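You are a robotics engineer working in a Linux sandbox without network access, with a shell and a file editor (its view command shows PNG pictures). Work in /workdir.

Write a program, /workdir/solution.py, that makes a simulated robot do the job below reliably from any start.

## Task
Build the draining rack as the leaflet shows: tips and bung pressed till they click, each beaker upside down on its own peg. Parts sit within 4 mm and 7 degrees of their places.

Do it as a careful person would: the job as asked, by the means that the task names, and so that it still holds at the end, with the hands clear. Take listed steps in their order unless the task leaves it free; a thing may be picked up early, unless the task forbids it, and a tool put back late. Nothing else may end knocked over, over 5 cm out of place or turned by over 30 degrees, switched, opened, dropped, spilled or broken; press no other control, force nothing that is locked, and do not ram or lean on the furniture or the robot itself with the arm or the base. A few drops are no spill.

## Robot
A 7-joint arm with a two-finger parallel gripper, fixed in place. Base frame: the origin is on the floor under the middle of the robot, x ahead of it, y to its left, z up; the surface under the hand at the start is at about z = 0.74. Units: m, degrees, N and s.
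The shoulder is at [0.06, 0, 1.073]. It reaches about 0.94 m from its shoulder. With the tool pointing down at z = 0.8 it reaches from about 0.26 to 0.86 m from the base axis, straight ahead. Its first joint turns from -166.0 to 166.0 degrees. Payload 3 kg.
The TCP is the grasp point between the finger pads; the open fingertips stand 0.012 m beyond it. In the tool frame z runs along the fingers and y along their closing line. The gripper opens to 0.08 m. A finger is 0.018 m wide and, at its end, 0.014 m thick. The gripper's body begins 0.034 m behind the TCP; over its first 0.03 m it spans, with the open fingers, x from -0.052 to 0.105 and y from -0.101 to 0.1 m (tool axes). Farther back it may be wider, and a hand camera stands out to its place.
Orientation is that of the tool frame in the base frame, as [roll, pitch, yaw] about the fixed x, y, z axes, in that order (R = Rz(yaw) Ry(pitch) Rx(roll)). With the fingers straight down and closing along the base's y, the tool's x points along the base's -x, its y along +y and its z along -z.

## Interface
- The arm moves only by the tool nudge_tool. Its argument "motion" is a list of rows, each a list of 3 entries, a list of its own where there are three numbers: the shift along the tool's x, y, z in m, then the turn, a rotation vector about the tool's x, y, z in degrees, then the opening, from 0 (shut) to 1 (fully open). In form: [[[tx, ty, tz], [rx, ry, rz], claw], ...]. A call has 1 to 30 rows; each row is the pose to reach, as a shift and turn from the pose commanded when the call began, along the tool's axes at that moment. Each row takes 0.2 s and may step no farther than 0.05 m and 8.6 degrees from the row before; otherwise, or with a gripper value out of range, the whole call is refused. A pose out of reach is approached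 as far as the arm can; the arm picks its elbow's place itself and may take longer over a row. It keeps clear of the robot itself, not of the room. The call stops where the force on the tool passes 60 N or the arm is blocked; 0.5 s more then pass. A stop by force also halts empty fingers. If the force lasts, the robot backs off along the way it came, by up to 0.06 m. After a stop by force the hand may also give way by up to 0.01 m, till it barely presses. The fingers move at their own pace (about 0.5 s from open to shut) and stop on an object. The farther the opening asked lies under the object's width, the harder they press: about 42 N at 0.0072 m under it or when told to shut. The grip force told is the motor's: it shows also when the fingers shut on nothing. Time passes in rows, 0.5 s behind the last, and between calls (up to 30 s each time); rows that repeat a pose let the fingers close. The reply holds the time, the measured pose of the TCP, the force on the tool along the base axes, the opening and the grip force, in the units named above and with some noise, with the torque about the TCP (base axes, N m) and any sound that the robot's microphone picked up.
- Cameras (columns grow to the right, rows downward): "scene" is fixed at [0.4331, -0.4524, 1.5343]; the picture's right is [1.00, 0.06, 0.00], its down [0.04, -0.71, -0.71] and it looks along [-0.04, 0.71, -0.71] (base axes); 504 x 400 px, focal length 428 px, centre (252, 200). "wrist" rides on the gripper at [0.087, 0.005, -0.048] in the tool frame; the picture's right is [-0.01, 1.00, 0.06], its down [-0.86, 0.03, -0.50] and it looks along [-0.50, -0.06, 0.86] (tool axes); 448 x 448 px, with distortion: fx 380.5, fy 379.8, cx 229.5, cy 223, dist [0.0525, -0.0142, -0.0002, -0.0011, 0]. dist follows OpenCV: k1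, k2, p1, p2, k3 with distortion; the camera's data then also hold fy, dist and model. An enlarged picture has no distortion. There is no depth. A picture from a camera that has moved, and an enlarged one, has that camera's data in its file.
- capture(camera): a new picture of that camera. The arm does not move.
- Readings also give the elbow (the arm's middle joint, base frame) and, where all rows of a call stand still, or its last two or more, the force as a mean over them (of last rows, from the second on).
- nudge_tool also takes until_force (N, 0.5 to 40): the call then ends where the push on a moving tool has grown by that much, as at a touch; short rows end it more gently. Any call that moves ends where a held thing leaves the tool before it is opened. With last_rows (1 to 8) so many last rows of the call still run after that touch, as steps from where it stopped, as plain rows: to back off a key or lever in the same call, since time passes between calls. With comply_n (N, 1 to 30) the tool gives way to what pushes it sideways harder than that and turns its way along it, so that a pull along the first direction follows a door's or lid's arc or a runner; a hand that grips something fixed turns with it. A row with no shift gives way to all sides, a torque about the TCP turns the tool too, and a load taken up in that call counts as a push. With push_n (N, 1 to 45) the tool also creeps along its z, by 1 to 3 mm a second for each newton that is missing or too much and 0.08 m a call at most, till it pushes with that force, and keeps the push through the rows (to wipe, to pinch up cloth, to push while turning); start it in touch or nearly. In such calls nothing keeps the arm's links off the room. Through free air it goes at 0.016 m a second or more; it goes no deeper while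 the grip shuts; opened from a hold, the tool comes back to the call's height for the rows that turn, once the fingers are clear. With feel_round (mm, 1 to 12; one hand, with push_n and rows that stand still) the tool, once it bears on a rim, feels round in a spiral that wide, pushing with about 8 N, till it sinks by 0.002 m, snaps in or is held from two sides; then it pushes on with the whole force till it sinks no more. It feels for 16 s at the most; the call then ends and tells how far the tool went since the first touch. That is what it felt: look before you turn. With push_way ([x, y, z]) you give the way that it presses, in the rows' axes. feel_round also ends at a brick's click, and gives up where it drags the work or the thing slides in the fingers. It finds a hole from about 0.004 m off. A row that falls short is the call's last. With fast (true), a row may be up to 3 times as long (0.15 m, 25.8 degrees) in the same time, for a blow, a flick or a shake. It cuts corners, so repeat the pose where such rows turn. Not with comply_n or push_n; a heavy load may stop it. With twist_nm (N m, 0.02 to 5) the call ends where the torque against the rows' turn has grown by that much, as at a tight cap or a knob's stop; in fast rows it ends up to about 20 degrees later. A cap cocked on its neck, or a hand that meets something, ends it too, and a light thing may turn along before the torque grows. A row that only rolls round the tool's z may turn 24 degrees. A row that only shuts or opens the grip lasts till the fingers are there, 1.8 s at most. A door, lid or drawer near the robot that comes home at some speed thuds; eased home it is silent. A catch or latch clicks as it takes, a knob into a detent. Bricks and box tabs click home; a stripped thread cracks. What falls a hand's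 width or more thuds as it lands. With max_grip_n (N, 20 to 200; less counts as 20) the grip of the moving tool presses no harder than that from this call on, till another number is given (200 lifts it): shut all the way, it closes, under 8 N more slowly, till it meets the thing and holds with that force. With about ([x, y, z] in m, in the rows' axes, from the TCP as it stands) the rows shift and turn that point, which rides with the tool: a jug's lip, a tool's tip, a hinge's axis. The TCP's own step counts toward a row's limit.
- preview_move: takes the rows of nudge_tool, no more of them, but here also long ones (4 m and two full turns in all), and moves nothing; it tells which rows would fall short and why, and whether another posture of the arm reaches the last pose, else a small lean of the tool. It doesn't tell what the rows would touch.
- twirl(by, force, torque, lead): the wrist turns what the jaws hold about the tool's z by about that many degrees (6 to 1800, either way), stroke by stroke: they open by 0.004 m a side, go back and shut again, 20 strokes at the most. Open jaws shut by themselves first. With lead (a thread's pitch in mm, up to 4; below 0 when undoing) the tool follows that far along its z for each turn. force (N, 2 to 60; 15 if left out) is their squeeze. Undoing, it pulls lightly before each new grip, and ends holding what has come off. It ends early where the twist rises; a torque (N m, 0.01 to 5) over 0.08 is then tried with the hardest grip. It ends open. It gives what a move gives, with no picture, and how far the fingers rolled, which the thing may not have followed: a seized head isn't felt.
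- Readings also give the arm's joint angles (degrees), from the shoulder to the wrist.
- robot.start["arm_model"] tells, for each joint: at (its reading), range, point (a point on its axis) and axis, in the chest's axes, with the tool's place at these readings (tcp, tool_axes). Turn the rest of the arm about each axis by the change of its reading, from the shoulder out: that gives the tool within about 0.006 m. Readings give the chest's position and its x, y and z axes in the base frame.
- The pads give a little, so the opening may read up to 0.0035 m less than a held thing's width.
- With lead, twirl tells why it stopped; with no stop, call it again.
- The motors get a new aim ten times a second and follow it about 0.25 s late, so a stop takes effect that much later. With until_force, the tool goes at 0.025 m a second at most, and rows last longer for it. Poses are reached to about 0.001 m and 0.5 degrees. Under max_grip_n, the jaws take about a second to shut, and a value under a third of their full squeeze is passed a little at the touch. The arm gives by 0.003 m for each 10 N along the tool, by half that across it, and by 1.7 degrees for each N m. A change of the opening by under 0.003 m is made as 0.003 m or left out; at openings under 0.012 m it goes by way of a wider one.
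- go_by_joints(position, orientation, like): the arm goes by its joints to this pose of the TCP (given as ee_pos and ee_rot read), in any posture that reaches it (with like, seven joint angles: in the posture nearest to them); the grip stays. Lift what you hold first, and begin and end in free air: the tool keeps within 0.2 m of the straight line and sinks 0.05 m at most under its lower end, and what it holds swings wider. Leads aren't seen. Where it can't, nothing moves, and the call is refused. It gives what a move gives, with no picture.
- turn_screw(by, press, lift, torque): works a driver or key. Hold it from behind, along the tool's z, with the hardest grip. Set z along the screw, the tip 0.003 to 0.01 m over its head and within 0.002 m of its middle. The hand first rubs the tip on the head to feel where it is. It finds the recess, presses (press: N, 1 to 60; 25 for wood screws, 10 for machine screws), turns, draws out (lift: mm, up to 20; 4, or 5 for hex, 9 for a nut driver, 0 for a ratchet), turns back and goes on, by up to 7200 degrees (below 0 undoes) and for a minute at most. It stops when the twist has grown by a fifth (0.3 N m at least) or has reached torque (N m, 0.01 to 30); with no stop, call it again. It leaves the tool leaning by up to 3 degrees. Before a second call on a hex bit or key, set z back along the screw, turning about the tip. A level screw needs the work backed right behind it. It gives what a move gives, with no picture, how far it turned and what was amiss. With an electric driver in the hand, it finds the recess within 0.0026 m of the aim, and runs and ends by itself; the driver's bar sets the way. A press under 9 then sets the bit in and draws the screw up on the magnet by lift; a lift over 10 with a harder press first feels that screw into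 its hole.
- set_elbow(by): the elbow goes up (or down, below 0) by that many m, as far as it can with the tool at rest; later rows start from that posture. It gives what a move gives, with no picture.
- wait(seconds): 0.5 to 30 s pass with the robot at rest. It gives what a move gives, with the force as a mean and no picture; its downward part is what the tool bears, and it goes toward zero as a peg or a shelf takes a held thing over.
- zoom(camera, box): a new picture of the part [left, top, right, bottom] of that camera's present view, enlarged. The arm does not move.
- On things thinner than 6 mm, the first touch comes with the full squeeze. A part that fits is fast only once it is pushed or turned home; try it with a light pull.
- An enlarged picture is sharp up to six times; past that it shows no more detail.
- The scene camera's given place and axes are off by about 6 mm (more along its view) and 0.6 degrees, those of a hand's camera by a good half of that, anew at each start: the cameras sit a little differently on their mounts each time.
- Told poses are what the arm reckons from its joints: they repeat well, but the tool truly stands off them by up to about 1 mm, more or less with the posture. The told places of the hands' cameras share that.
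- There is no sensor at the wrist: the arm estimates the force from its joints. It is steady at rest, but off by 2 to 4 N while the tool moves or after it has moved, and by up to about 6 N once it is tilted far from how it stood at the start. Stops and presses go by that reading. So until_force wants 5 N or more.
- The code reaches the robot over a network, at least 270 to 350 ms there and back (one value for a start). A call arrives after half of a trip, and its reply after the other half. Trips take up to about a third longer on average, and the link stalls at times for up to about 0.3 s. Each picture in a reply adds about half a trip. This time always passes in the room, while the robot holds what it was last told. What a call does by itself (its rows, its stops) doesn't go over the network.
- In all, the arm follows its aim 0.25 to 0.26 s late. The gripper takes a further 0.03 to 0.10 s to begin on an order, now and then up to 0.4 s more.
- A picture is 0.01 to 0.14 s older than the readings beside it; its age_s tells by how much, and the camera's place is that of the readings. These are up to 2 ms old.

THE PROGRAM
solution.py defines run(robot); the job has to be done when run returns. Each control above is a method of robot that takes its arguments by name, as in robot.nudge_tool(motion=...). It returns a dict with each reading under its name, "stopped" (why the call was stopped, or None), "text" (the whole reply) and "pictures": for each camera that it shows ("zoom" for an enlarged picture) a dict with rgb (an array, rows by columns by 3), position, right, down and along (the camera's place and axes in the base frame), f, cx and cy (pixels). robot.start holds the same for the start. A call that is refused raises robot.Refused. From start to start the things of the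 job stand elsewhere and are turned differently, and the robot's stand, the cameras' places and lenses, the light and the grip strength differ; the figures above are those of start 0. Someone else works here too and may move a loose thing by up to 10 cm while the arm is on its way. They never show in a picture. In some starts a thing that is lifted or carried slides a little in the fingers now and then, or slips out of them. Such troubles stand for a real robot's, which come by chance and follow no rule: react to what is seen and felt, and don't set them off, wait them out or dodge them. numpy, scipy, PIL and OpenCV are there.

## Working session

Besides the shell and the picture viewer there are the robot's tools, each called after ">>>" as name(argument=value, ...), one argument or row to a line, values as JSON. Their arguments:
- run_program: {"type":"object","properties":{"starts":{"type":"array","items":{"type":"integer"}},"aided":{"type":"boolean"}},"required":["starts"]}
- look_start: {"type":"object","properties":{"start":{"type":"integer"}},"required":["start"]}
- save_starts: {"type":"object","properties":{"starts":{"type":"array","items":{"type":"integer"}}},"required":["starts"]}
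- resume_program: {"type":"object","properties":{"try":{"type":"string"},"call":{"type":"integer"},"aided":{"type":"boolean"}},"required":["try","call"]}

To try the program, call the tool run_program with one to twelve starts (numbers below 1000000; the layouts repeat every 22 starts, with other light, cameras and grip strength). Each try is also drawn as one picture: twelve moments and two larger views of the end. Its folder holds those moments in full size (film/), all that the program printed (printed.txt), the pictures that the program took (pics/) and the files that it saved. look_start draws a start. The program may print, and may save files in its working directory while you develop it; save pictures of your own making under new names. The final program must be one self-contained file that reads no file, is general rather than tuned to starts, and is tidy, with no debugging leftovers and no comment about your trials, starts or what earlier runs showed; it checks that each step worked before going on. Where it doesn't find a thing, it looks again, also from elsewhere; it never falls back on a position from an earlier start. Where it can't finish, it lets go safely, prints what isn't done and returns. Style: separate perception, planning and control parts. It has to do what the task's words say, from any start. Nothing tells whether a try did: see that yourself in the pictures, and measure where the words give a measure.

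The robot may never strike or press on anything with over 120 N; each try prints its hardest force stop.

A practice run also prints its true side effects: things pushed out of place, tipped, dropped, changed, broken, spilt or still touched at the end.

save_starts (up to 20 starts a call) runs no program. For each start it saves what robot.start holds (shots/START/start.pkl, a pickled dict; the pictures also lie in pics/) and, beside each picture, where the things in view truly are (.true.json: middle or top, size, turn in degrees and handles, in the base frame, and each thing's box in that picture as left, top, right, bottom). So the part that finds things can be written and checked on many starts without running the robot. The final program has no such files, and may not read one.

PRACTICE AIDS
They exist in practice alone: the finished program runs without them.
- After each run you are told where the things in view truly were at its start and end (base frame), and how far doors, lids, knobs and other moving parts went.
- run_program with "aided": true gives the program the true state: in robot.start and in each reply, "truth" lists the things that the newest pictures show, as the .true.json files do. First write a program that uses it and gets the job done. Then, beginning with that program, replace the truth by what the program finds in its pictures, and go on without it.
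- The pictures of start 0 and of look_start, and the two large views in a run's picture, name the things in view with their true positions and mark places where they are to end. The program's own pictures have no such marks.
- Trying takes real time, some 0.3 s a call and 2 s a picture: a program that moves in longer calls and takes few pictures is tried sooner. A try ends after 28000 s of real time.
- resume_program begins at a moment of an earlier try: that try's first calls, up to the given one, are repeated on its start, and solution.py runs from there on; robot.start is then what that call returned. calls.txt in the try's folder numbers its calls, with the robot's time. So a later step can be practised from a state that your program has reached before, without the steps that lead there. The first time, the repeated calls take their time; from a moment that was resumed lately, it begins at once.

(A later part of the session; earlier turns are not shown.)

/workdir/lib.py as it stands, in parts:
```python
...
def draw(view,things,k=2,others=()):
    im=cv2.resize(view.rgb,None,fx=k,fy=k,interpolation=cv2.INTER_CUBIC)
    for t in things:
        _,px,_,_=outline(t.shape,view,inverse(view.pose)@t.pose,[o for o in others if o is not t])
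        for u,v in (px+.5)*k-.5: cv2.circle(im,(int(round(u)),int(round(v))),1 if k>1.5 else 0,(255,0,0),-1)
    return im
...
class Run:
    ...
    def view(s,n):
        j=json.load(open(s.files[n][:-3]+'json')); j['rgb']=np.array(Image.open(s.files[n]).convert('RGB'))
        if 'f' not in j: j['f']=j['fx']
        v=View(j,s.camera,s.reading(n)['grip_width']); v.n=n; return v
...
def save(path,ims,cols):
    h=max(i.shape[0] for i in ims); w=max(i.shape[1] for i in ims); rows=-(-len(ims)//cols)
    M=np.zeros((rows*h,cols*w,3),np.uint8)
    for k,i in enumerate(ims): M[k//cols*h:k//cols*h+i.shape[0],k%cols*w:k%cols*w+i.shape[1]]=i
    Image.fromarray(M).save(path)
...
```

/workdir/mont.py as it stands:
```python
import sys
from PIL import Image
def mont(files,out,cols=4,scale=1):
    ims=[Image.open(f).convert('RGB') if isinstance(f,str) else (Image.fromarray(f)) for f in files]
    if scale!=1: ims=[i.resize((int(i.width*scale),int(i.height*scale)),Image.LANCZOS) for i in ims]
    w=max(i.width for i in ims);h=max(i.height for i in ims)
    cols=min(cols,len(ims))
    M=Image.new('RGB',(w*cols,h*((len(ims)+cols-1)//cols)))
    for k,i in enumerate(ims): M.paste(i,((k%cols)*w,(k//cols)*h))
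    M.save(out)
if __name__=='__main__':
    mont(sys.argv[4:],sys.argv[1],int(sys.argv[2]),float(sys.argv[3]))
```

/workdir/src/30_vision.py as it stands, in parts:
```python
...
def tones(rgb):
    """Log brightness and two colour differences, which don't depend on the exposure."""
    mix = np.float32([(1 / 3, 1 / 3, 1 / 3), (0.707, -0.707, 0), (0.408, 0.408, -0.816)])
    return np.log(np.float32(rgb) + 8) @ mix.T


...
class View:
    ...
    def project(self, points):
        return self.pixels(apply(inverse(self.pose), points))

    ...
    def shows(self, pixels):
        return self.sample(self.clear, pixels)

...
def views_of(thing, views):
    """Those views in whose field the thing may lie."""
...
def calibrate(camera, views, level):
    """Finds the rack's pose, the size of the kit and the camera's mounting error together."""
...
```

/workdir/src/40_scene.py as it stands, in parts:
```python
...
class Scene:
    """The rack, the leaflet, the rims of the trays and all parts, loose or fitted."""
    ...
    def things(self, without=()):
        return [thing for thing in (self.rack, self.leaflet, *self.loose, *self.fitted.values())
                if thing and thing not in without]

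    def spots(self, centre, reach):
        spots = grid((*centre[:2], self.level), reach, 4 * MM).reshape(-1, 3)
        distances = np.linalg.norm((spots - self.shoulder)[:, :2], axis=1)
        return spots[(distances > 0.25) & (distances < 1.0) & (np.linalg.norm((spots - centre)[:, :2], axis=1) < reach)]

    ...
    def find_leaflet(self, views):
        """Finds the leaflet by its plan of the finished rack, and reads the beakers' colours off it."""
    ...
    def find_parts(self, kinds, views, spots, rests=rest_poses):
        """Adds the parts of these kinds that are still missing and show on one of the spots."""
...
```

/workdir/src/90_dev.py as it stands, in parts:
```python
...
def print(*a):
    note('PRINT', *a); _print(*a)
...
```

```bash
cd /workdir && cat src/70_*.py src/90_*.py
```

```text
# ======================================================================================
# The job
# ======================================================================================

ROUGH_LEVEL = 0.74


class Job:
    def __init__(self, robot):
        self.camera = Camera(robot.start)
        self.arm = Arm(robot, self.camera)
        self.kinematics = self.arm.kinematics
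        self.scene = self.planner = self.held = self.plan = None
        self.lost = []

    # Looking

    def sweep(self, bearings, radius, distance, tilt):
        """Yields views from high above, along an arc round the shoulder."""
        for bearing in bearings:
            target = (self.kinematics.shoulder + radius * toward(bearing)) * (1, 1, 0) + Z * ROUGH_LEVEL
            joints = self.kinematics.solve(looking_at(self.camera, target, bearing, tilt, distance))
            if joints is not None:
                self.arm.swing(self.kinematics.path(self.arm.reading["joint angles"], joints))
                yield self.arm.look()

    def overlook(self, bearing):
        return [*self.sweep(bearing + np.arange(-60, 61, 20), 0.48, 0.44, 10),
                *self.sweep(bearing + np.arange(48, -49, -16), 0.76, 0.48, 25)]

    def survey(self):
        """Finds the rack, calibrates the camera on it, and finds the leaflet and all parts."""
        self.arm.opening = FULL_OPENING
        self.arm.move(shifted(self.arm.aim, Z * max(ROUGH_LEVEL + 0.38 - self.arm.aim[2, 3], 0)))
        search = itertools.chain(self.sweep((25, 50, 0, -25, 75), 0.54, 0.48, 12),
                                 self.sweep(range(100, -81, -20), 0.45, 0.45, 5),
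                                 self.sweep(range(-75, 101, 15), 0.68, 0.48, 20))
        sighting = next(filter(None, (spot_rack(view, ROUGH_LEVEL) for view in search)), None)
        if not sighting:
            raise Setback("the rack's base is nowhere to be seen")
        bearing = heading(sighting[0][:3, 3] - self.kinematics.shoulder)
        views = self.overlook(bearing)
        self.camera.cast = np.median([np.median(tones(view.rgb[view.clear][::7]), axis=0)[1:] for view in views], axis=0)
        self.take_bearings(views, [])
        close = []
        for yaw, tilt, distance in (-85, 35, 0.3), (0, 42, 0.32), (0, 0, 0.28), (85, 35, 0.3), (170, 25, 0.3):
            pose = looking_at(self.camera, self.scene.rack.middle, bearing + yaw, tilt, distance)
            if self.planner.is_free(pose):
                self.travel(pose)
                close.append(self.arm.look())
        self.take_bearings(views, close)
        scene = self.scene
        scene.find_parts(scene.kinds.values(), views + close, scene.spots(scene.rack.middle, 0.65))
        scene.find_rims(views)

    def take_bearings(self, views, close):
        found = calibrate(self.camera, views + close, ROUGH_LEVEL)
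        if not found or found[0].quality < 0.45:
            raise Setback("the rack's base can't be made out")
        self.scene = Scene(*found, self.kinematics.shoulder)
        self.planner = Planner(self.kinematics, self.camera, self.scene)
        self.scene.find_leaflet(views)
        if not self.scene.leaflet:
            raise Setback("the leaflet is nowhere to be seen")

    def look_round(self, place):
        """Views of a place from up to three sides."""
        views, bearing = [], heading(place - self.scene.shoulder)
        target = np.r_[place[:2], self.scene.level + 0.03]
        for yaw in (-70, 0, 70):
            poses = (looking_at(self.camera, target, bearing + share * yaw, tilt, distance)
                     for share, tilt, distance in itertools.product((1, 0.6), (20, 30), (0.38, 0.45, 0.52)))
            pose = next((pose for pose in poses if self.planner.is_free(pose, self.held)), None)
            if pose is not None:
                self.travel(pose)
                views.append(self.arm.look())
        return views

    def search_near(self, place, reach=0.16):
        """Looks round a place for whatever parts are missing."""
        scene, views = self.scene, self.look_round(place)
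        scene.drop_absent(views)
        scene.find_parts(list(filter(scene.missing, scene.kinds.values())), views, scene.spots(place, reach))

    def search_everywhere(self):
        scene = self.scene
        bearing = heading(scene.rack.middle - scene.shoulder)
        self.travel(looking_at(self.camera, scene.rack.middle, bearing, 10, 0.48))
        self.arm.grip(FULL_OPENING)
        views = self.overlook(bearing)
        scene.drop_absent(views)
        scene.find_parts(list(filter(scene.missing, scene.kinds.values())), views, scene.spots(scene.rack.middle, 0.65))

    def find_rack(self):
        if not self.scene.find_rack(self.look_round(self.scene.rack.middle)):
            raise Setback("the rack's base can't be made out")

    # Moving

    def travel(self, goal):
        """Goes to the goal over everything in the way."""
        body = body_points(max(self.arm.opening, self.arm.width), self.held)
        by_joints = not self.held and abs(self.arm.reading["joint angles"][2]) > 10 and self.planner.is_free(goal)
        legs = self.planner.route(self.arm.aim, goal, body, 55 if by_joints else 20)
        if legs is None:
            raise Setback("there is no free way for the arm")
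        if by_joints and legs:
            if difference(self.arm.aim, legs[0][0])[0] > MM:
                self.arm.move(legs[0][0])
            for leg in legs:
                self.arm.swing(leg)
            if difference(self.arm.aim, goal)[0] > MM:
                self.arm.move(goal)
        else:
            self.arm.move(*itertools.chain(*legs), goal)

    # Handling

    def choose(self, kind, number):
        """The part for a seat and the plan to bring it there; the plan is None if the hand has no room."""
        parts = [part for part in self.scene.loose if part.kind is kind]
        if kind.name == "beaker":
            open_seats = [n for n in range(len(kind.seats)) if (kind.name, n) not in self.scene.fitted]
            errors = [[wrapped(part.hue - self.scene.hues[n]) ** 2 for part in parts] for n in open_seats]
            parts = [parts[linear_sum_assignment(errors)[1][open_seats.index(number)]]]
        seat = self.scene.seat(kind, number)
        parts = [part for part in parts if gap(part.middle, seat[:3, 3]) < part.shape.radius] or parts
        best = None
        for part in sorted(parts, key=lambda part: gap(part.middle, self.scene.rack.middle)):
            limit = best.cost - 0.3 if best else np.inf
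            best = self.planner.transfer(part, seat, limit=limit) or best
        return (best.part if best else parts[0]), best

    def check_still_there(self, part, views):
        there = self.scene.update(part, views)
        absent = self.scene.drop_absent(views[-1:])
        if not there and part in self.scene.loose:
            self.scene.loose.remove(part)
            absent.append(part)
        if absent:
            self.lost += absent
            raise Setback(f"the {absent[0].kind.name} is no longer where it was")

    def take(self, plan):
        """Has a close look at the part, grips it and lifts it."""
        arm, part = self.arm, plan.part

        def above():
            tool = part.pose @ plan.grip
            return shifted(tool, Z * (part.corners[:, 2].max() + 0.045 - tool[2, 3]))

        views = []
        side = self.planner.viewpoint(part, above())
        if side is not None:
            self.travel(side)
            views.append(arm.look())
        arm.opening = plan.width + PLAY
        self.travel(above())
        views.append(arm.look())
        self.check_still_there(part, views)
        plan = self.planner.transfer(part, plan.goal, like=arm.aim)
        if not plan:
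            raise Setback(f"there is no room to grip the {part.kind.name}")
        arm.opening, tool = plan.width + PLAY, part.pose @ plan.grip
        if difference(arm.aim, above())[1] > 3 or difference(arm.aim, above())[0] > 5 * MM:
            self.travel(above())
        arm.move(above(), shifted(above(), -Z * 0.025), speed=0.08)
        arm.move(tool, speed=0.025, until_force=8)
        views.append(arm.look())
        self.check_still_there(part, views)
        arm.grip(0, max_grip_n=part.kind.squeeze)
        if not -4.5 * MM < arm.width - plan.width < 2.5 * MM:
            arm.grip(max(arm.width, plan.width) + PLAY)
            raise Setback(f"the fingers didn't get hold of the {part.kind.name}")
        held = inverse(arm.pose) @ part.pose
        held = turned(held, np.degrees(np.cross(held[:3, :3] @ plan.grip[:3, 1], Y)), 0 * Z)
        self.held = replace(part, pose=shifted(held, -Y * (held @ plan.grip)[1, 3]))
        self.scene.loose.remove(part)
        self.plan = plan
        arm.move(shifted(arm.aim, Z * 0.03), speed=0.06)
        self.check_hold()

    def holds(self):
        return self.arm.width > max(self.plan.width - 5.5 * MM, 0.4 * MM)

    def check_hold(self):
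        """Sees how the part sits in the hand now, and returns the view."""
        if not self.holds():
            raise Setback(f"the {self.held.kind.name} has slipped out of the fingers")
        view = self.arm.look()
        self.held = track_held(self.held, view)
        return view

    def bring_over_seat(self, number):
        """Holds the part just over its seat, by sight; returns the tool's pose for when it is home."""
        arm, scene, kind = self.arm, self.scene, self.held.kind
        clearance = Z * (kind.depth * kind.mm + 0.015)
        spin = slant = None
        for _ in range(5):
            if slant is None or angle_between(slant, self.held.pose[:3, 2]) > 3:
                goal = self.planner.reorient(self.held, scene.seat(kind, number), self.plan.width)
                if goal is None:
                    raise Setback(f"the {kind.name} can't be fitted as it sits in the hand")
                spin, slant = inverse(scene.seat(kind, number)) @ goal, self.held.pose[:3, 2]
            self.travel(shifted(scene.seat(kind, number) @ spin @ inverse(self.held.pose), clearance))
            view = self.check_hold()
            carried = [self.held.moved(view.tool)]
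            if not scene.track_rack([view], held=carried):
                self.find_rack()
                continue
            if kind.name == "tip":
                was = scene.leans[number].copy()  # DEV
                peg = refined(scene.fitted["peg", number], [view], [*carried, *scene.things()],
                              (0.3, 0.3, 0.2, 1.5, 1.5, 0.01), (5, 2.5, 1.5), frame(scene.pivot(number)))
                scene.note_lean(peg, number)
                note('peg', was, scene.leans[number], 'q %.2f' % peg.quality)  # DEV
            home = scene.seat(kind, number) @ spin @ inverse(self.held.pose)
            distance, angle = difference(shifted(home, clearance), arm.aim)
            if distance < 4 * MM and angle < 3:
                return home
        raise Setback(f"the {kind.name} can't be lined up with its seat")

    def insert(self, number):
        """Lowers the held part into its seat and presses it home; tells whether it clicked."""
        arm, kind = self.arm, self.held.kind
        depth = kind.depth * kind.mm
        for attempt in range(4):
            home = self.bring_over_seat(number)
            rim = home[2, 3] + depth - 2.5 * MM
            arm.move(shifted(home, Z * (depth + 6 * MM)), speed=0.06)
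            arm.follow([shifted(home, -Z * 7 * MM)], speed=0.025, until_force=7)
            note('touch', dpose(home, arm.pose))  # DEV
            if self.holds() and arm.pose[2, 3] > rim and (attempt or not kind.clicks):
                arm.feel_for_hole()
                note('felt', dpose(home, arm.pose))  # DEV
            short = arm.pose[2, 3] - home[2, 3]
            force = (kind.press or 14 * (short > 2 * MM)) * (kind.clicks or arm.pose[2, 3] < rim)
            clicked = force > 0 and self.holds() and arm.press(force, short + 4 * MM)
            note('pressed', dpose(home, arm.pose), clicked)  # DEV
            if clicked or arm.pose[2, 3] < rim:
                return clicked
            arm.move(shifted(arm.pose, Z * 0.015), speed=0.04)
            self.check_hold()
        raise Setback(f"the {kind.name} doesn't go into its seat")

    def press_from_above(self, part):
        """Presses on a part in its seat with the shut fingers; tells whether it clicked."""
        arm, tool = self.arm, self.planner.fingertips_on(part)
        arm.grip(0)
        self.travel(shifted(tool, Z * 0.015))
        arm.follow([shifted(tool, -Z * 0.012)], speed=0.025, until_force=7)
        clicked = arm.press(HARDEST_PRESS, part.kind.depth * part.kind.mm)
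        arm.move(shifted(arm.aim, Z * 0.04), speed=0.08)
        arm.grip(0.03)
        return clicked

    def let_go(self):
        """Opens the fingers and lifts the hand clear; returns the part where it was left."""
        arm, part = self.arm, self.held.moved(self.arm.pose)
        arm.grip(self.plan.width + PLAY)
        self.held = None
        self.scene.loose.append(part)
        arm.move(shifted(arm.aim, Z * max(part.corners[:, 2].max() + 0.05 - arm.aim[2, 3], 0.03)), speed=0.08)
        return part

    def set_down(self, goal):
        """Stands the held part on the table, or back in its holder."""
        for _ in range(3):
            self.travel(shifted(goal @ inverse(self.held.pose), Z * 0.025))
            self.check_hold()
            if difference(shifted(goal @ inverse(self.held.pose), Z * 0.025), self.arm.aim)[0] < 2 * MM:
                break
        self.arm.follow([shifted(goal @ inverse(self.held.pose), Z * rise) for rise in (0.02, -0.012)],
                        speed=0.025, until_force=6)
        self.inspect(self.let_go())

    def inspect(self, part):
        views = [self.arm.look()]
        side = self.planner.viewpoint(part, self.arm.aim)
        if side is not None:
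            self.travel(side)
            views.append(self.arm.look())
        if gap(part.middle, self.scene.rack.middle) < 0.18:
            self.scene.track_rack(views)
        self.check_still_there(part, views)

    def fit_part(self, kind, number):
        scene = self.scene
        if kind.name == "peg":
            scene.leans[number] = 0
        if scene.missing(kind):
            self.search_everywhere()
        if scene.missing(kind):
            raise Setback(f"a {kind.name} is nowhere to be seen")
        part, plan = self.choose(kind, number)
        for _ in range(4):
            if plan and plan.cost < 7:
                break
            blocker = self.planner.blocker(part, scene.seat(kind, number), plan.cost if plan else np.inf)
            aside = blocker and self.planner.parking(blocker)
            if not aside:
                break
            self.take(aside)
            self.set_down(self.plan.goal)
            part, plan = self.choose(kind, number)
        if not plan:
            raise Setback(f"there is no room to grip the {kind.name}")
        self.take(plan)
        clicked = self.insert(number)
        part = self.let_go()
        self.inspect(part)
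        if kind.press and scene.misfit(part, number)[0] < 3.5 * MM and (kind.clicks > clicked or not scene.sits(part, number)):
            note('TOP PRESS', scene.misfit(part, number), clicked)  # DEV
            clicked |= self.press_from_above(part)
            self.inspect(part)
        note('SEATED', kind.name, number, scene.sits(part, number), 'q %.2f' % part.quality, (inverse(scene.seat(kind, number)) @ part.pose)[:3, 3] * 1000, 'tilt %.1f' % angle_between(part.pose[:3, 2], Z))  # DEV
        if not (clicked or scene.sits(part, number)):
            raise Setback(f"the {kind.name} doesn't sit right")
        scene.loose.remove(part)
        scene.fitted[kind.name, number] = replace(part, pose=scene.seat(kind, number)) if kind.press else part

    def recover(self):
        """Frees the hand after a setback, and looks for what has gone astray."""
        arm = self.arm
        if self.held and not self.holds():
            self.lost.append(self.held.moved(arm.pose))
            self.held = None
        arm.move(shifted(arm.pose, Z * 0.04), speed=0.06)
        if self.held:
            self.set_down(self.plan.part.pose)
        while self.lost:
            self.search_near(self.lost.pop().middle)

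    def run(self):
        self.survey()
        for kind in self.scene.kinds.values():
            for number in range(len(kind.seats)):
                for attempt in range(4):
                    try:
                        if attempt:
                            self.recover()
                        self.fit_part(kind, number)
                        break
                    except Setback as setback:
                        print(f"{kind.name} {number + 1}: {setback}")
                else:
                    return


def run(robot):
    Job(robot).run()
# ---- development only ----
import pickle, time, traceback
np.set_printoptions(precision=1, suppress=True, linewidth=200)
_LOG = open('dev.txt', 'w'); _CALLS = []; _T0 = time.time(); _print = print
def note(*a):
    _print('%3d' % len(_CALLS), *a, file=_LOG, flush=True)
def print(*a):
    note('PRINT', *a); _print(*a)
def dpose(a, b):
    return '%s %s' % ((b - a)[:3, 3] * 1000, turn_vector(b[:3, :3] @ a[:3, :3].T))
class _Spy:
    def __init__(s, r): s.r = r; s.start = r.start; s.Refused = r.Refused
    def __getattr__(s, name):
        def call(**k):
            try: rep = getattr(s.r, name)(**k)
            except s.Refused as e:
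                note('REFUSED', name, e); raise
            rec = {a: b for a, b in rep.items() if a != 'pictures'}
            _CALLS.append((name, k, rec))
            if 'ee_pos' in rep:
                std = ('time_s', 'ee_', 'force:', 'wrist_t', 'grip_w', 'finger_f', 'joint a', 'elbow', 'chest', 'joints allow', 'mean force', 'stops so far')
                extra = [l.split('; the commanded')[0].replace('the force on the tool changed by as much as was asked', 'TOUCH') for l in rep['text'].split('\n') if not l.startswith(std)]
                note('  >', name[:5], len(k.get('motion', '')), {a: b for a, b in k.items() if a not in ('motion', 'position', 'orientation', 'like', 'push_way')} or '',
                     't%.0f' % rep['time_s'], np.array(rep['ee_pos']) * 1000, 'F', np.array(rep['force']), 'w%.1f' % (rep['grip_width'] * 1000), 'g%.0f' % rep['finger_force'], 'j3 %.0f' % rep['joint angles'][2], *extra)
            return rep
        return call
def _wrap(cls, name, fn):
    old = getattr(cls, name)
    def new(self, *a, **k):
        return fn(old, self, *a, **k)
    setattr(cls, name, new)
def _upd(old, self, part, views, *a, **k):
    p = part.pose; r = old(self, part, views, *a, **k)
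    note('update', part.kind.name, r, len(views), dpose(p, part.pose), 'q %.2f z %.1f tilt %.1f' % (part.quality, (part.corners[:, 2].min() - self.level) * 1000, angle_between(part.pose[:3, 2], Z)))
    return r
_wrap(Scene, 'update', _upd)
def _conf(old, self, thing, views, *a, **k):
    r = old(self, thing, views, *a, **k)
    if not r: note('unconfirmed', thing.kind and thing.kind.name, thing.middle * 1000, 'q %.2f s %.2f' % (thing.quality, thing.sightings))
    return r
_wrap(Scene, 'confirms', _conf)
def _fp(old, self, *a, **k):
    n = list(self.loose); r = old(self, *a, **k)
    for sc, p in self.found:
        if p in self.loose and p not in n: note('found', p.kind.name, p.middle * 1000, 'score %.2f tilt %.0f hue %.0f' % (sc, angle_between(p.pose[:3, 2], Z), p.hue))
    note('missing', [k.name for k in self.kinds.values() if self.missing(k)], 'level %.1f' % (self.level * 1000), 'scale %.3f' % self.kinds['peg'].scale, np.array(self.hues))
    return r
_wrap(Scene, 'find_parts', _fp)
def _state(job):
    sc = job.scene
    return dict(n=len(_CALLS), error=job.camera.error, cast=job.camera.cast, told=job.camera.told, scale=sc.kinds['peg'].scale, rack=sc.rack.pose, leaflet=sc.leaflet.pose, rims=sc.rims, hues=sc.hues,
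                loose=[(p.kind.name, p.pose, p.hue) for p in sc.loose], fitted={k: (p.pose, p.hue) for k, p in sc.fitted.items()}, surveyed=sc.surveyed)
_STATES = []; _HELD = []; _th = track_held
def track_held(held, view):
    _HELD.append((len(_CALLS), held.kind.name, held.pose)); return _th(held, view)
def _take(old, self, plan, *a, **k):
    _STATES.append(_state(self))
    note('TAKE', plan.part.kind.name, plan.part.middle * 1000, 'cost %.1f pitch %.0f w %.0f' % (plan.cost, angle_between(plan.grip[:3, 2], -Z), plan.width * 1000), 'real %.0f' % (time.time() - _T0))
    return old(self, plan, *a, **k)
_wrap(Job, 'take', _take)
_run = run
def run(robot):
    try: _run(_Spy(robot))
    except Exception:
        print(traceback.format_exc()[-900:])
    pickle.dump(dict(calls=_CALLS, states=_STATES, held=_HELD, start={k: v for k, v in robot.start.items()}), open('dev.pkl', 'wb'))
    _print('real %.0f s, cpu %.0f s, %d calls' % (time.time() - _T0, time.process_time(), len(_CALLS)))
```

```bash
cd /workdir && cat lib.py build.py sub.py lg.sh show.py t_room.py; ls runs; df -h . | tail -1
```

```text
import glob,pickle,time,sys,json,os
os.environ.setdefault('OPENBLAS_NUM_THREADS','1')
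for _f in sorted(glob.glob('/workdir/src/[1-8]*.py')): exec(compile(open(_f).read(),_f,'exec'))
from mont import mont
np.set_printoptions(precision=2,suppress=True,linewidth=170)
def draw(view,things,k=2,others=()):
    im=cv2.resize(view.rgb,None,fx=k,fy=k,interpolation=cv2.INTER_CUBIC)
    for t in things:
        _,px,_,_=outline(t.shape,view,inverse(view.pose)@t.pose,[o for o in others if o is not t])
        for u,v in (px+.5)*k-.5: cv2.circle(im,(int(round(u)),int(round(v))),1 if k>1.5 else 0,(255,0,0),-1)
    return im
from PIL import Image
class Run:
    def __init__(s,d):
        s.d=d if os.path.isdir(d) else '/workdir/runs/'+d
        D=pickle.load(open(s.d+'/dev.pkl','rb')); s.calls=D['calls']; s.states=D['states']; s.start=D['start']; s.D=D
        s.camera=Camera(s.start)
        if s.states:
            st=s.states[0]; s.camera.error=st['error']; s.camera.cast=st['cast']; s.camera.told=st['told']
        files=sorted((f for f in glob.glob(s.d+'/pics/*.png') if not os.path.basename(f).startswith('000')),key=lambda f:int(os.path.basename(f).split('_')[0]))
        s.shots=[i+1 for i,c in enumerate(s.calls) if c[0] in('capture','zoom')]
        if len(files)!=len(s.shots): print('pics',len(files),'shots',len(s.shots))
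        s.files=dict(zip(s.shots,files)); s.kin=Kinematics(s.start)
    def reading(s,n):
        while n>0 and 'ee_pos' not in s.calls[n-1][2]: n-=1
        return s.calls[n-1][2] if n else s.start
    def view(s,n):
        j=json.load(open(s.files[n][:-3]+'json')); j['rgb']=np.array(Image.open(s.files[n]).convert('RGB'))
        if 'f' not in j: j['f']=j['fx']
        v=View(j,s.camera,s.reading(n)['grip_width']); v.n=n; return v
    def scene(s,n):
        st=([t for t in s.states if t['n']<=n] or s.states[:1])[-1]
        sc=Scene(Thing(Shape(RACK,st['scale'],2.5),st['rack']),st['scale'],s.kin.shoulder)
        sc.leaflet=Thing(Shape(LEAFLET,spacing=3),st['leaflet']); sc.rims=st['rims']; sc.hues=st['hues']; sc.surveyed=st['surveyed']
        sc.loose=[Thing(sc.kinds[k].shape,p,sc.kinds[k],hue=h) for k,p,h in st['loose']]
        sc.fitted={k:Thing(sc.kinds[k[0]].shape,p,sc.kinds[k[0]],hue=h) for k,(p,h) in st['fitted'].items()}
        return sc
def save(path,ims,cols):
    h=max(i.shape[0] for i in ims); w=max(i.shape[1] for i in ims); rows=-(-len(ims)//cols)
    M=np.zeros((rows*h,cols*w,3),np.uint8)
    for k,i in enumerate(ims): M[k//cols*h:k//cols*h+i.shape[0],k%cols*w:k%cols*w+i.shape[1]]=i
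    Image.fromarray(M).save(path)
def label(im,t):
    im=np.ascontiguousarray(im); cv2.putText(im,str(t),(4,16),0,0.55,(255,255,0),2); return im
import glob,sys
dev='final' not in sys.argv
parts=[open(f).read().rstrip()+'\n' for f in sorted(glob.glob('/workdir/src/[1-%s]*.py'%('9' if dev else '8')))]
s='\n\n'.join(parts)
if not dev: s=''.join(l for l in s.splitlines(True) if not l.rstrip().endswith('# DEV'))
for a in sys.argv[1:]:
    if a.endswith('.py'): s+='\n'+open(a).read()
compile(s,'solution.py','exec');open('/workdir/solution.py','w').write(s);print(len(s.splitlines()),'lines')
def sub(p,a,b):
    p='/workdir/src/'+p if not p.startswith('/') else p
    import glob; p=glob.glob(p+'*')[0]
    s=open(p).read(); assert s.count(a)==1,(p,s.count(a),a); open(p,'w').write(s.replace(a,b))
def between(p,a,z,b):
    import glob; p=glob.glob('/workdir/src/'+p+'*')[0]
    s=open(p).read(); assert s.count(a)==1,(p,s.count(a),a); i=s.index(a); j=s.index(z,i+1) if z else len(s); open(p,'w').write(s[:i]+b+s[j:])
#!/bin/bash
# lg.sh DIR FROM TO
awk -v a=$2 -v b=$3 '$1>=a && $1<=b' runs/$1/dev.txt | sed -E 's/joints allow a turn about the tool.s z of: \[[^]]*\]//; s/the force on the tool changed by as much as was asked; the commanded pose now lies on the row.s line, as far along as the tool got/TOUCH/; s/mean force:/mf/; s/the tool went since the first touch/went/; s/stops so far[^N]*N//; s/ +/ /g; s/\[ /[/g'
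from lib import *
r=Run(sys.argv[1]); ns=[int(a) for a in sys.argv[3:]]
ns=[min(r.shots,key=lambda m:abs(m-n)) for n in ns]
save('/tmp/s.png',[label(r.view(n).rgb,n) for n in ns],int(sys.argv[2]))
from lib import *
import re
r=Run('013_start8')
ok=[n for n in r.shots]
views=[r.view(n) for n in ok]
cam=r.camera
cam.cast=np.median([np.median(tones(view.rgb[view.clear][::7]), axis=0)[1:] for view in views], axis=0)
sc=Scene(*calibrate(cam,views[1:],0.74),r.kin.shoulder); sc.find_leaflet(views[1:15]); sc.find_parts(sc.kinds.values(),views[1:],sc.spots(sc.rack.middle,.65)); sc.find_rims(views[1:15])
pl=Planner(r.kin,cam,sc); part=[p for p in sc.loose if p.kind.name=='dish'][0]; kind=part.kind; goal=sc.seat(kind,0)
others=sc.things([part]); here,there=(Relief(others,0,p[:3,3]) for p in (part.pose,goal))
for hold in kind.holds:
  for pitch in (0,20,-20):
    row=[]
    for flip in (0,180):
      grip=frame(np.array(hold.at)*kind.mm,tool_rotation(hold.yaw+flip,pitch))
      for pose,rel in ((part.pose,here),(goal,there)):
        for spin in (0,180):
          t=pose@frame(rotation=turn(Z*spin))@grip
          row.append('%4.1f%s'%(pl.crowding(t,hold.width*kind.mm+PLAY,rel,sc.level),' ' if r.kin.solve(t) is not None else 'x'))
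        row.append('|')
    print(hold.at,pitch,*row)
save('/tmp/s.png',[draw(v,sc.things(),1) for v in views[1:4]],3)
002_start4
003_start4
004_start4
006_start0
006_start13
007_start1
007_start10
007_start11
007_start12
007_start14
007_start2
007_start3
007_start5
007_start6
007_start7
007_start8
007_start9
008_start0
008_start10
009_start0
009_start9
010_start9
011_start9
012_start1
012_start2
012_start3
012_start4
012_start5
012_start6
013_start1
013_start2
013_start3
013_start5
013_start7
013_start8
/dev/vda        252G  2.7G   79G   4% /
```

View /workdir/start0/pics/000_scene.png

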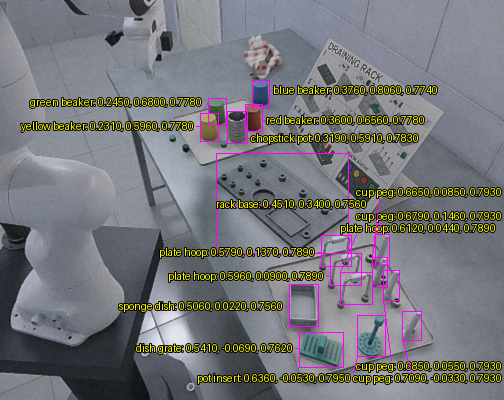

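```bash
cd /workdir && cat t_det.py t_scene.py; ls runs/013_start8 runs/007_start8; ./lg.sh 013_start8 0 100 | grep -v '>' | head -40; ls shots; ls shots/0 shots/0/pics
```

```text
from lib import *
cal=pickle.load(open('cals2.pkl','rb'))
NM=dict(dish='sponge dish',bung='bung',grate='grate',hoop='hoop',pot='chopstick',insert='insert',peg='cup peg',tip='tip',beaker='beaker')
def load(d):
    D=pickle.load(open(d+'/log.pkl','rb'));cam=Camera(D['start']);cam.error,P,s=cal[d]
    V=[View(e['pic'],cam,e['w']) for e in D['log'] if e['tag'] in('sur',)]
    cam.cast=np.median([np.median(tones(v.rgb)[v.clear],axis=0)[1:] for v in V],axis=0)
    return D,V,Thing(Shape(RACK,s,2.5),P),s
if __name__=='__main__':
  for d in sys.argv[1:]:
    D,V,rack,s=load(d);lev=rack.pose[2,3]
    sp=grid(rack.pose[:3,3],.62,.004).reshape(-1,3);r=np.hypot(sp[:,0]-.06,sp[:,1]);sp=sp[(r>.3)&(r<.96)]
    t=time.time();L=find_leaflet(V,sp,heading([.06,0,0]-rack.pose[:3,3]));print(d,'leaflet %.2f %.1fs'%(L.quality,time.time()-t),L.pose[:3,3])
    sp=sp[~rack.shape.encloses(apply(inverse(rack.pose),sp+Z*.008))]
    l=apply(inverse(L.pose),sp);sp=sp[~((l[:,0]>L.shape.low[0])&(l[:,0]<L.shape.high[0])&(l[:,1]>0))]
    for k in PARTS:
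        k=replace(k,scale=s);t=time.time()
        rests=[frame(Z*.002,turn(Z*y)@turn(X*l)) for y in ([0] if k.round else range(0,180,9)) for l in ((-6,0,6) if k.name=='hoop' else (0,))]
        C=candidates(k.shape,k.tint,V,sp,rests,len(k.seats)*2+3);t1=time.time()
        T=[refined(Thing(k.shape,p,k),V,[L,rack],spread=(4,4,2,4,4,5) if k.name=='hoop' else (4,4,2,1,1,5)) for p in C]
        T.sort(key=lambda t:-t.quality);A=[]
        for x in T:
            if not any(x.overlaps(a) for a in A): A.append(x)
        tr=[np.array(x['centre']) for x in D['start']['truth'] if NM[k.name] in x['name']]
        print('  %-6s %.1f+%.1fs'%(k.name,t1-t,time.time()-t1),*[('| ' if i==len(k.seats) else '')+'%.2f/%.2f(%d)'%(a.quality,tinted_share(a,V),min([np.linalg.norm(a.middle-c)*1000 for c in tr],default=-1)) for i,a in enumerate(A[:len(k.seats)+2])])
from t_det import *
for d in sys.argv[1:]:
    D,V,rack,s=load(d);t=time.time();S=Scene(rack,s,np.array([.06,0,1.07]))
    S.find_leaflet(V);S.find_parts(S.kinds.values(),V,S.spots(rack.middle,.62));t1=time.time();S.find_rims(V)
    print(d[5:],'%.0f+%.0fs'%(t1-t,time.time()-t1),'leaf %.2f'%S.leaflet.quality,np.round(S.hues),np.round([p.hue for p in S.loose if p.kind.name=='beaker']))
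    o=[]
    for k in S.kinds.values():
        tr=[np.array(x['centre']) for x in D['start']['truth'] if NM[k.name] in x['name']];P=[p for p in S.loose if p.kind is k]
        e=max([min([np.linalg.norm(p.middle-c)*1000 for p in P],default=999) for c in tr],default=-1)
        o.append('%s%s %.2f>%.2f(%.0f)'%(k.name,'!!!' if S.missing(k) else '',min([sc for sc,p in S.found if p in P],default=0),max([sc for sc,p in S.found if p.kind is k and not any(map(p.overlaps,S.things()))],default=0),e))
    print('   ',*o)
    pl=grid(rack.pose[:3,3]+Z*.007,.55,.0012);im=np.zeros(pl.shape,np.uint8);best=np.full(pl.shape[:2],1e9)
    for v in V:
        uv=v.project(pl);dd=np.linalg.norm((pl-v.pose[:3,3])[...,:2],axis=2)+1e10*~v.shows(uv);k=dd<best
        im[k]=cv2.remap(draw(v,S.things(),1),uv.astype('f'),None,cv2.INTER_NEAREST)[k];best[k]=dd[k]
    for p in S.rims:
        u,w=((p-pl[0,0])[:2]/.0012).round().astype(int);cv2.circle(im,(int(u),int(w)),0,(0,255,0))
    mont([im[::-1]],'/tmp/m_%s.png'%d.split('start')[1])
    del S.found;pickle.dump(dict(things=[(p.kind.name,p.pose,p.hue) for p in S.loose],leaflet=S.leaflet.pose,rims=S.rims,hues=S.hues),open(d+'/scene.pkl','wb'))
runs/007_start8:
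calls.txt
film
film.png
log.pkl
pics
printed.txt
scene.pkl
solution.py

runs/013_start8:
calls.txt
dev.pkl
dev.txt
film
film.png
pics
printed.txt
solution.py
 41 found dish [483.3 -21.7 746.8] score 0.67 tilt 0 hue 42
 41 found bung [375. 491.5 747.2] score 0.75 tilt 0 hue 63
 41 found grate [492.6 -124.5 751.6] score 0.78 tilt 1 hue -149
 41 found hoop [599.2 -10.6 777.7] score 0.54 tilt 8 hue 57
 41 found hoop [592. -57. 777.5] score 0.59 tilt 8 hue 62
 41 found hoop [436.2 -90.9 774.8] score 0.53 tilt 7 hue 64
 41 found pot [428. 665.9 770.5] score 0.39 tilt 7 hue 68
 41 found insert [612.5 -170.1 786.2] score 0.47 tilt 3 hue -151
 41 found peg [689.2 -25.8 782. ] score 0.59 tilt 0 hue 41
 41 found peg [657.4 -156.5 783. ] score 0.53 tilt 0 hue 28
 41 found peg [683.3 11.4 782.7] score 0.58 tilt 0 hue 27
 41 found peg [666.3 -100.8 782.5] score 0.53 tilt 1 hue 52
 41 found tip [331.9 523.7 742.3] score 0.74 tilt 4 hue -156
 41 found tip [421.1 579.7 742.4] score 0.65 tilt 4 hue -157
 41 found tip [325.1 663.1 741.9] score 0.77 tilt 4 hue -155
 41 found tip [322.4 610.8 742.8] score 0.71 tilt 5 hue -155
 41 found beaker [460.9 532.1 768.7] score 0.74 tilt 1 hue 77
 41 found beaker [546.8 507.8 768.3] score 0.70 tilt 1 hue 31
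 41 found beaker [533.1 672.2 766.9] score 0.61 tilt 1 hue 137
 41 found beaker [546.3 596.8 768.5] score 0.64 tilt 1 hue -123
 41 missing [] level 731.6 scale 0.944 [42.5 -116. 146.6 81.4]
 41 PRINT dish 1: there is no room to grip the dish
 42 PRINT dish 1: there is no room to grip the dish
 43 PRINT dish 1: there is no room to grip the dish
 44 PRINT dish 1: there is no room to grip the dish
0
1
10
11
12
13
14
15
16
17
18
19
2
22
26
3
30
4
44
48
5
52
6
7
8
9
shots/0:
pics
start.pkl

shots/0/pics:
000_scene.json
000_scene.png
000_scene.true.json
000_wrist.json
000_wrist.png
000_wrist.true.json
```

```bash
cd /workdir && cat > t_false.py <<'EOF'
from lib import *
r=Run('013_start8')
views=[r.view(n) for n in r.shots]
cam=r.camera
cam.cast=np.median([np.median(tones(view.rgb[view.clear][::7]), axis=0)[1:] for view in views], axis=0)
sc=Scene(*calibrate(cam,views[1:],0.74),r.kin.shoulder); sc.find_leaflet(views[1:15]); sc.find_parts(sc.kinds.values(),views[1:],sc.spots(sc.rack.middle,.65))
for s,p in sorted(sc.found,key=lambda e:-e[0]):
    if p.kind.name in('hoop','pot','peg') and s>0.25: print(p.kind.name,'%.2f'%s,p.middle*1000,p in sc.loose,'s %.1f'%p.sightings)
bad=[p for p in sc.loose if p.kind.name=='hoop'][2]
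vs=[v for v in views_of(bad,views) if v.shows(v.project(bad.middle))]
save('/tmp/s.png',[np.vstack([draw(v,sc.things(),1),v.rgb]) for v in vs],4)
EOF
python3 t_false.py
```

```text
peg 0.59 [689.16 -25.85 781.99] True s 5.4
peg 0.58 [683.25  11.41 782.71] True s 5.1
hoop 0.56 [591.95 -57.04 777.47] True s 4.2
hoop 0.55 [591.99 -57.06 777.5 ] False s 4.0
hoop 0.54 [599.24 -10.59 777.75] True s 4.1
peg 0.53 [ 666.31 -100.77  782.49] True s 4.3
hoop 0.53 [436.22 -90.93 774.73] True s 2.2
hoop 0.53 [438.69 -74.88 775.29] False s 2.3
peg 0.53 [ 657.44 -156.55  783.01] True s 4.0
hoop 0.51 [606.33  35.88 777.94] False s 5.2
pot 0.39 [427.99 665.91 770.47] True s 3.6
hoop 0.28 [624.33   6.43 778.21] False s 5.1
hoop 0.27 [195.42 800.75 778.07] False s 1.2
peg 0.27 [731.9 327.5 779.8] False s 2.1
peg 0.25 [559.92 -54.62 778.62] False s 3.2
```

View /tmp/s.png

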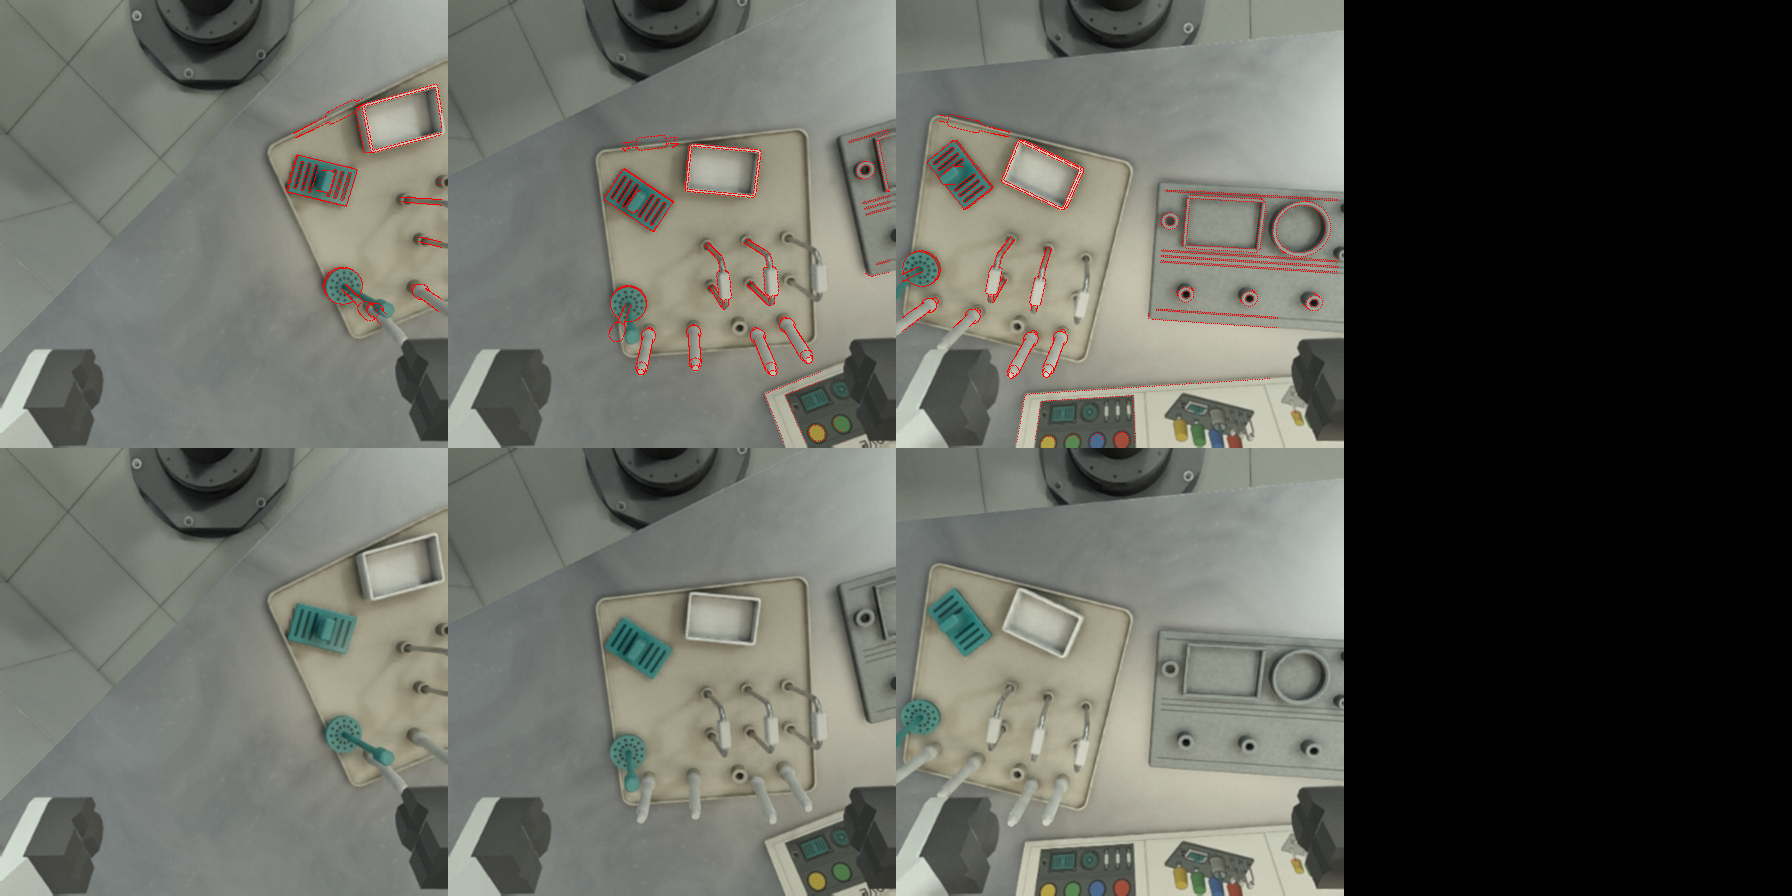

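```bash
cd /workdir && for s in 1 2 3 5 7; do echo == $s; grep -E "TAKE|touch|pressed|felt|PRINT|TOP" runs/013_start$s/dev.txt | awk '/TAKE/{printf "\n%s %s:", $1,$3; next} /touch|pressed|felt/{gsub(/\[ */,"["); gsub(/ +/," "); split($0,a,"]"); sub(/^ *[0-9]+ /,"",a[1]); printf " %s]%s", a[1], a[3]; next} {printf " %s",$0}' | grep -E "hoop|peg|tip|bung|beaker" | cut -c1-230; done
```

```text
== 1
63 beaker:
83 bung: touch [0. 0.5 6.7] pressed [0.5 0.4 -0.8] True
128 hoop: touch [0.2 0.3 -0.1] pressed [0.7 1.1 -0.4] False
151 hoop: touch [0.1 -0. 0.4] pressed [1.2 1.5 0.5] False
174 hoop: touch [0.2 0.8 -0.1] pressed [1.5 1. 0.1] False
239 peg: touch [0.3 0.4 -0.4] pressed [-0.1 1.2 0.1] False
263 peg: touch [-0. -0. 1.4] pressed [0.7 0.5 -0.3] False
288 peg: touch [0.6 0.4 0.2] pressed [0.9 0.4 0.2] False
312 peg: touch [0. -0.6 4.5] pressed [0.3 1. -0.1] False
338 tip: touch [1. -0.5 5.2] pressed [0.7 -0.1 -0.6] True
363 tip: touch [0.3 0.1 4.8] pressed [0.9 0.6 -0.5] True
388 tip: touch [0.4 1.1 4.5] pressed [0.8 0.9 -0.5] True
412 tip: touch [1. -0.4 3. ] pressed [1. 0.2 -2.1] True
438 beaker: 456 PRINT beaker 1: the rack's base can't be made out
465 beaker: 483 PRINT beaker 1: the rack's base can't be made out
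492 beaker: 510 PRINT beaker 1: the rack's base can't be made out
519 beaker: 538 PRINT beaker 1: the rack's base can't be made out
== 2
61 bung: touch [0.2 0.4 6.4] pressed [0.3 -0.1 -1.9] True
105 hoop: touch [0.3 0. 0. ] pressed [0.3 0.1 -0.1] False
128 hoop: touch [0.2 -0. 0. ] pressed [0.7 0.3 0. ] False
153 hoop: touch [0.5 0.2 0.4] pressed [0.9 0.5 0.3] False
221 peg: touch [0.1 -0. 11.1] pressed [1. 0.5 8.6] False 246 TOP PRESS (np.float64(0.0001961236704683112), np.float64(0.009008012677054207), np.float64(0.20748362884379007)) False
263 peg: touch [0.7 -0.2 11.8] pressed [1.3 0.3 8.7] False 287 TOP PRESS (np.float64(0.0002235583585268024), np.float64(0.00928738242428609), np.float64(0.24157513205558528)) False 302 PRINT peg 2: the peg is no longer where it wa
== 3
58 bung: touch [-0.1 0. 3.6] pressed [0.5 0. -0.4] True
103 hoop: touch [0.3 0.5 9.1] pressed [1.4 0.5 -0. ] False
126 hoop: touch [0.7 0.4 0.1] pressed [0.5 0.2 -0. ] False
149 hoop: touch [0.4 0.4 0.1] pressed [1.7 0.5 0.2] False
214 peg: touch [0.3 0.2 7.8] pressed [0.4 0.3 -0. ] False
238 peg: touch [0.3 -0.4 5.7] pressed [0.7 -0.3 0.2] False
263 peg: touch [-0.2 0.1 3.9] pressed [0. -0.7 0.6] False
287 peg: touch [0.2 -0.2 3.7] pressed [0.6 -0.8 0.5] False
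311 tip: touch [0.1 -0.3 1.5] pressed [0.5 -0.1 -0.2] True
334 tip: touch [0.7 -0. 2.2] pressed [0.3 -0.1 -0.3] True
361 tip: touch [1.4 -0.4 8.2] pressed [0.3 -0.7 1. ] True
386 tip: 407 PRINT tip 4: the rack's base can't be made out
417 tip: 435 PRINT tip 4: the rack's base can't be made out
445 tip: 449 PRINT tip 4: the tip is no longer where it was
456 tip: 475 PRINT tip 4: the rack's base can't be made out
== 5
72 beaker:
92 bung: touch [0.3 -0.6 2. ] pressed [0.6 -0.6 -0.6] True
136 hoop: touch [0.4 0. 0.3] pressed [0.8 0.2 0.4] False
159 hoop: touch [-0.2 -0.1 0.3] pressed [0.8 0.4 0.2] False
183 hoop: touch [0.3 0.2 7. ] pressed [0.6 0.8 6.9] False
245 peg: touch [0. 0. 8.1] pressed [-0.2 0.2 -0. ] False
271 peg: touch [0. 0.3 9.6] pressed [0.3 0.5 -0.3] False
299 peg: touch [0. 0.5 7. ] pressed [0.6 0.4 -0.3] False
326 peg: touch [0.6 0.3 8.7] pressed [1.3 0.5 -0.5] False
352 tip: touch [1. 0.2 7.5] pressed [1.1 1. -0.6] True
378 tip: touch [0.1 0.6 7.5] pressed [0.1 1. -0.6] True
404 tip: touch [1. -0. 7.1] pressed [0.3 0.5 -4.1] True
430 beaker: 441 PRINT tip 4: the arm was stopped: stopped in row 6: the held thing left the tool; the commanded pose is now the measured one
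448 tip: 467 PRINT tip 4: the rack's base can't be made out
476 tip: 494 PRINT tip 4: the rack's base can't be made out
505 tip: 523 PRINT tip 4: the rack's base can't be made out
== 7
58 bung: touch [-0.6 -0. -0.7] pressed [-0.6 -0. -0.7] True
100 hoop: touch [0.4 -0.1 8.4] pressed [0.3 0.5 -0.6] False
125 hoop: touch [0.9 -0.4 5.6] pressed [0.3 0.3 -0.3] False
148 hoop: touch [0.2 0.1 8.7] pressed [0.3 0.6 0.1] False
212 peg: touch [-0.3 0.6 6.5] pressed [-0.1 0.8 -0.2] False
236 peg: touch [-0.2 0.5 3.8] pressed [0.6 -0.2 -0.4] False
260 peg: touch [-0.3 0.2 4.3] pressed [0.3 0.2 -0.4] False
283 peg: touch [0.2 0.5 6.8] pressed [0.9 0.8 -0.4] False
308 tip: touch [0. -0.5 6.1] pressed [0.3 -0.1 -0.9] True
332 tip: touch [0.5 0. 7.3] pressed [0.3 -0.2 -0.2] True
357 beaker:
376 tip: touch [1.3 -0.4 9.8] pressed [1. -0.6 2. ] True 400 TOP PRESS (np.float64(0.00025474981601984834), np.float64(0.005180210619489652), np.float64(2.168113259701813)) True
414 tip: 427 PRINT tip 4: the arm was stopped: stopped in row 2: the force on the tool passed its limit at 75 N (the readings are from after the stop); the commanded pose is now the measured one
441 tip: 460 PRINT tip 4: the rack's base can't be made out
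469 tip: 487 PRINT tip 4: the rack's base can't be made out
497 tip: 516 PRINT tip 4: the rack's base can't be made out
```

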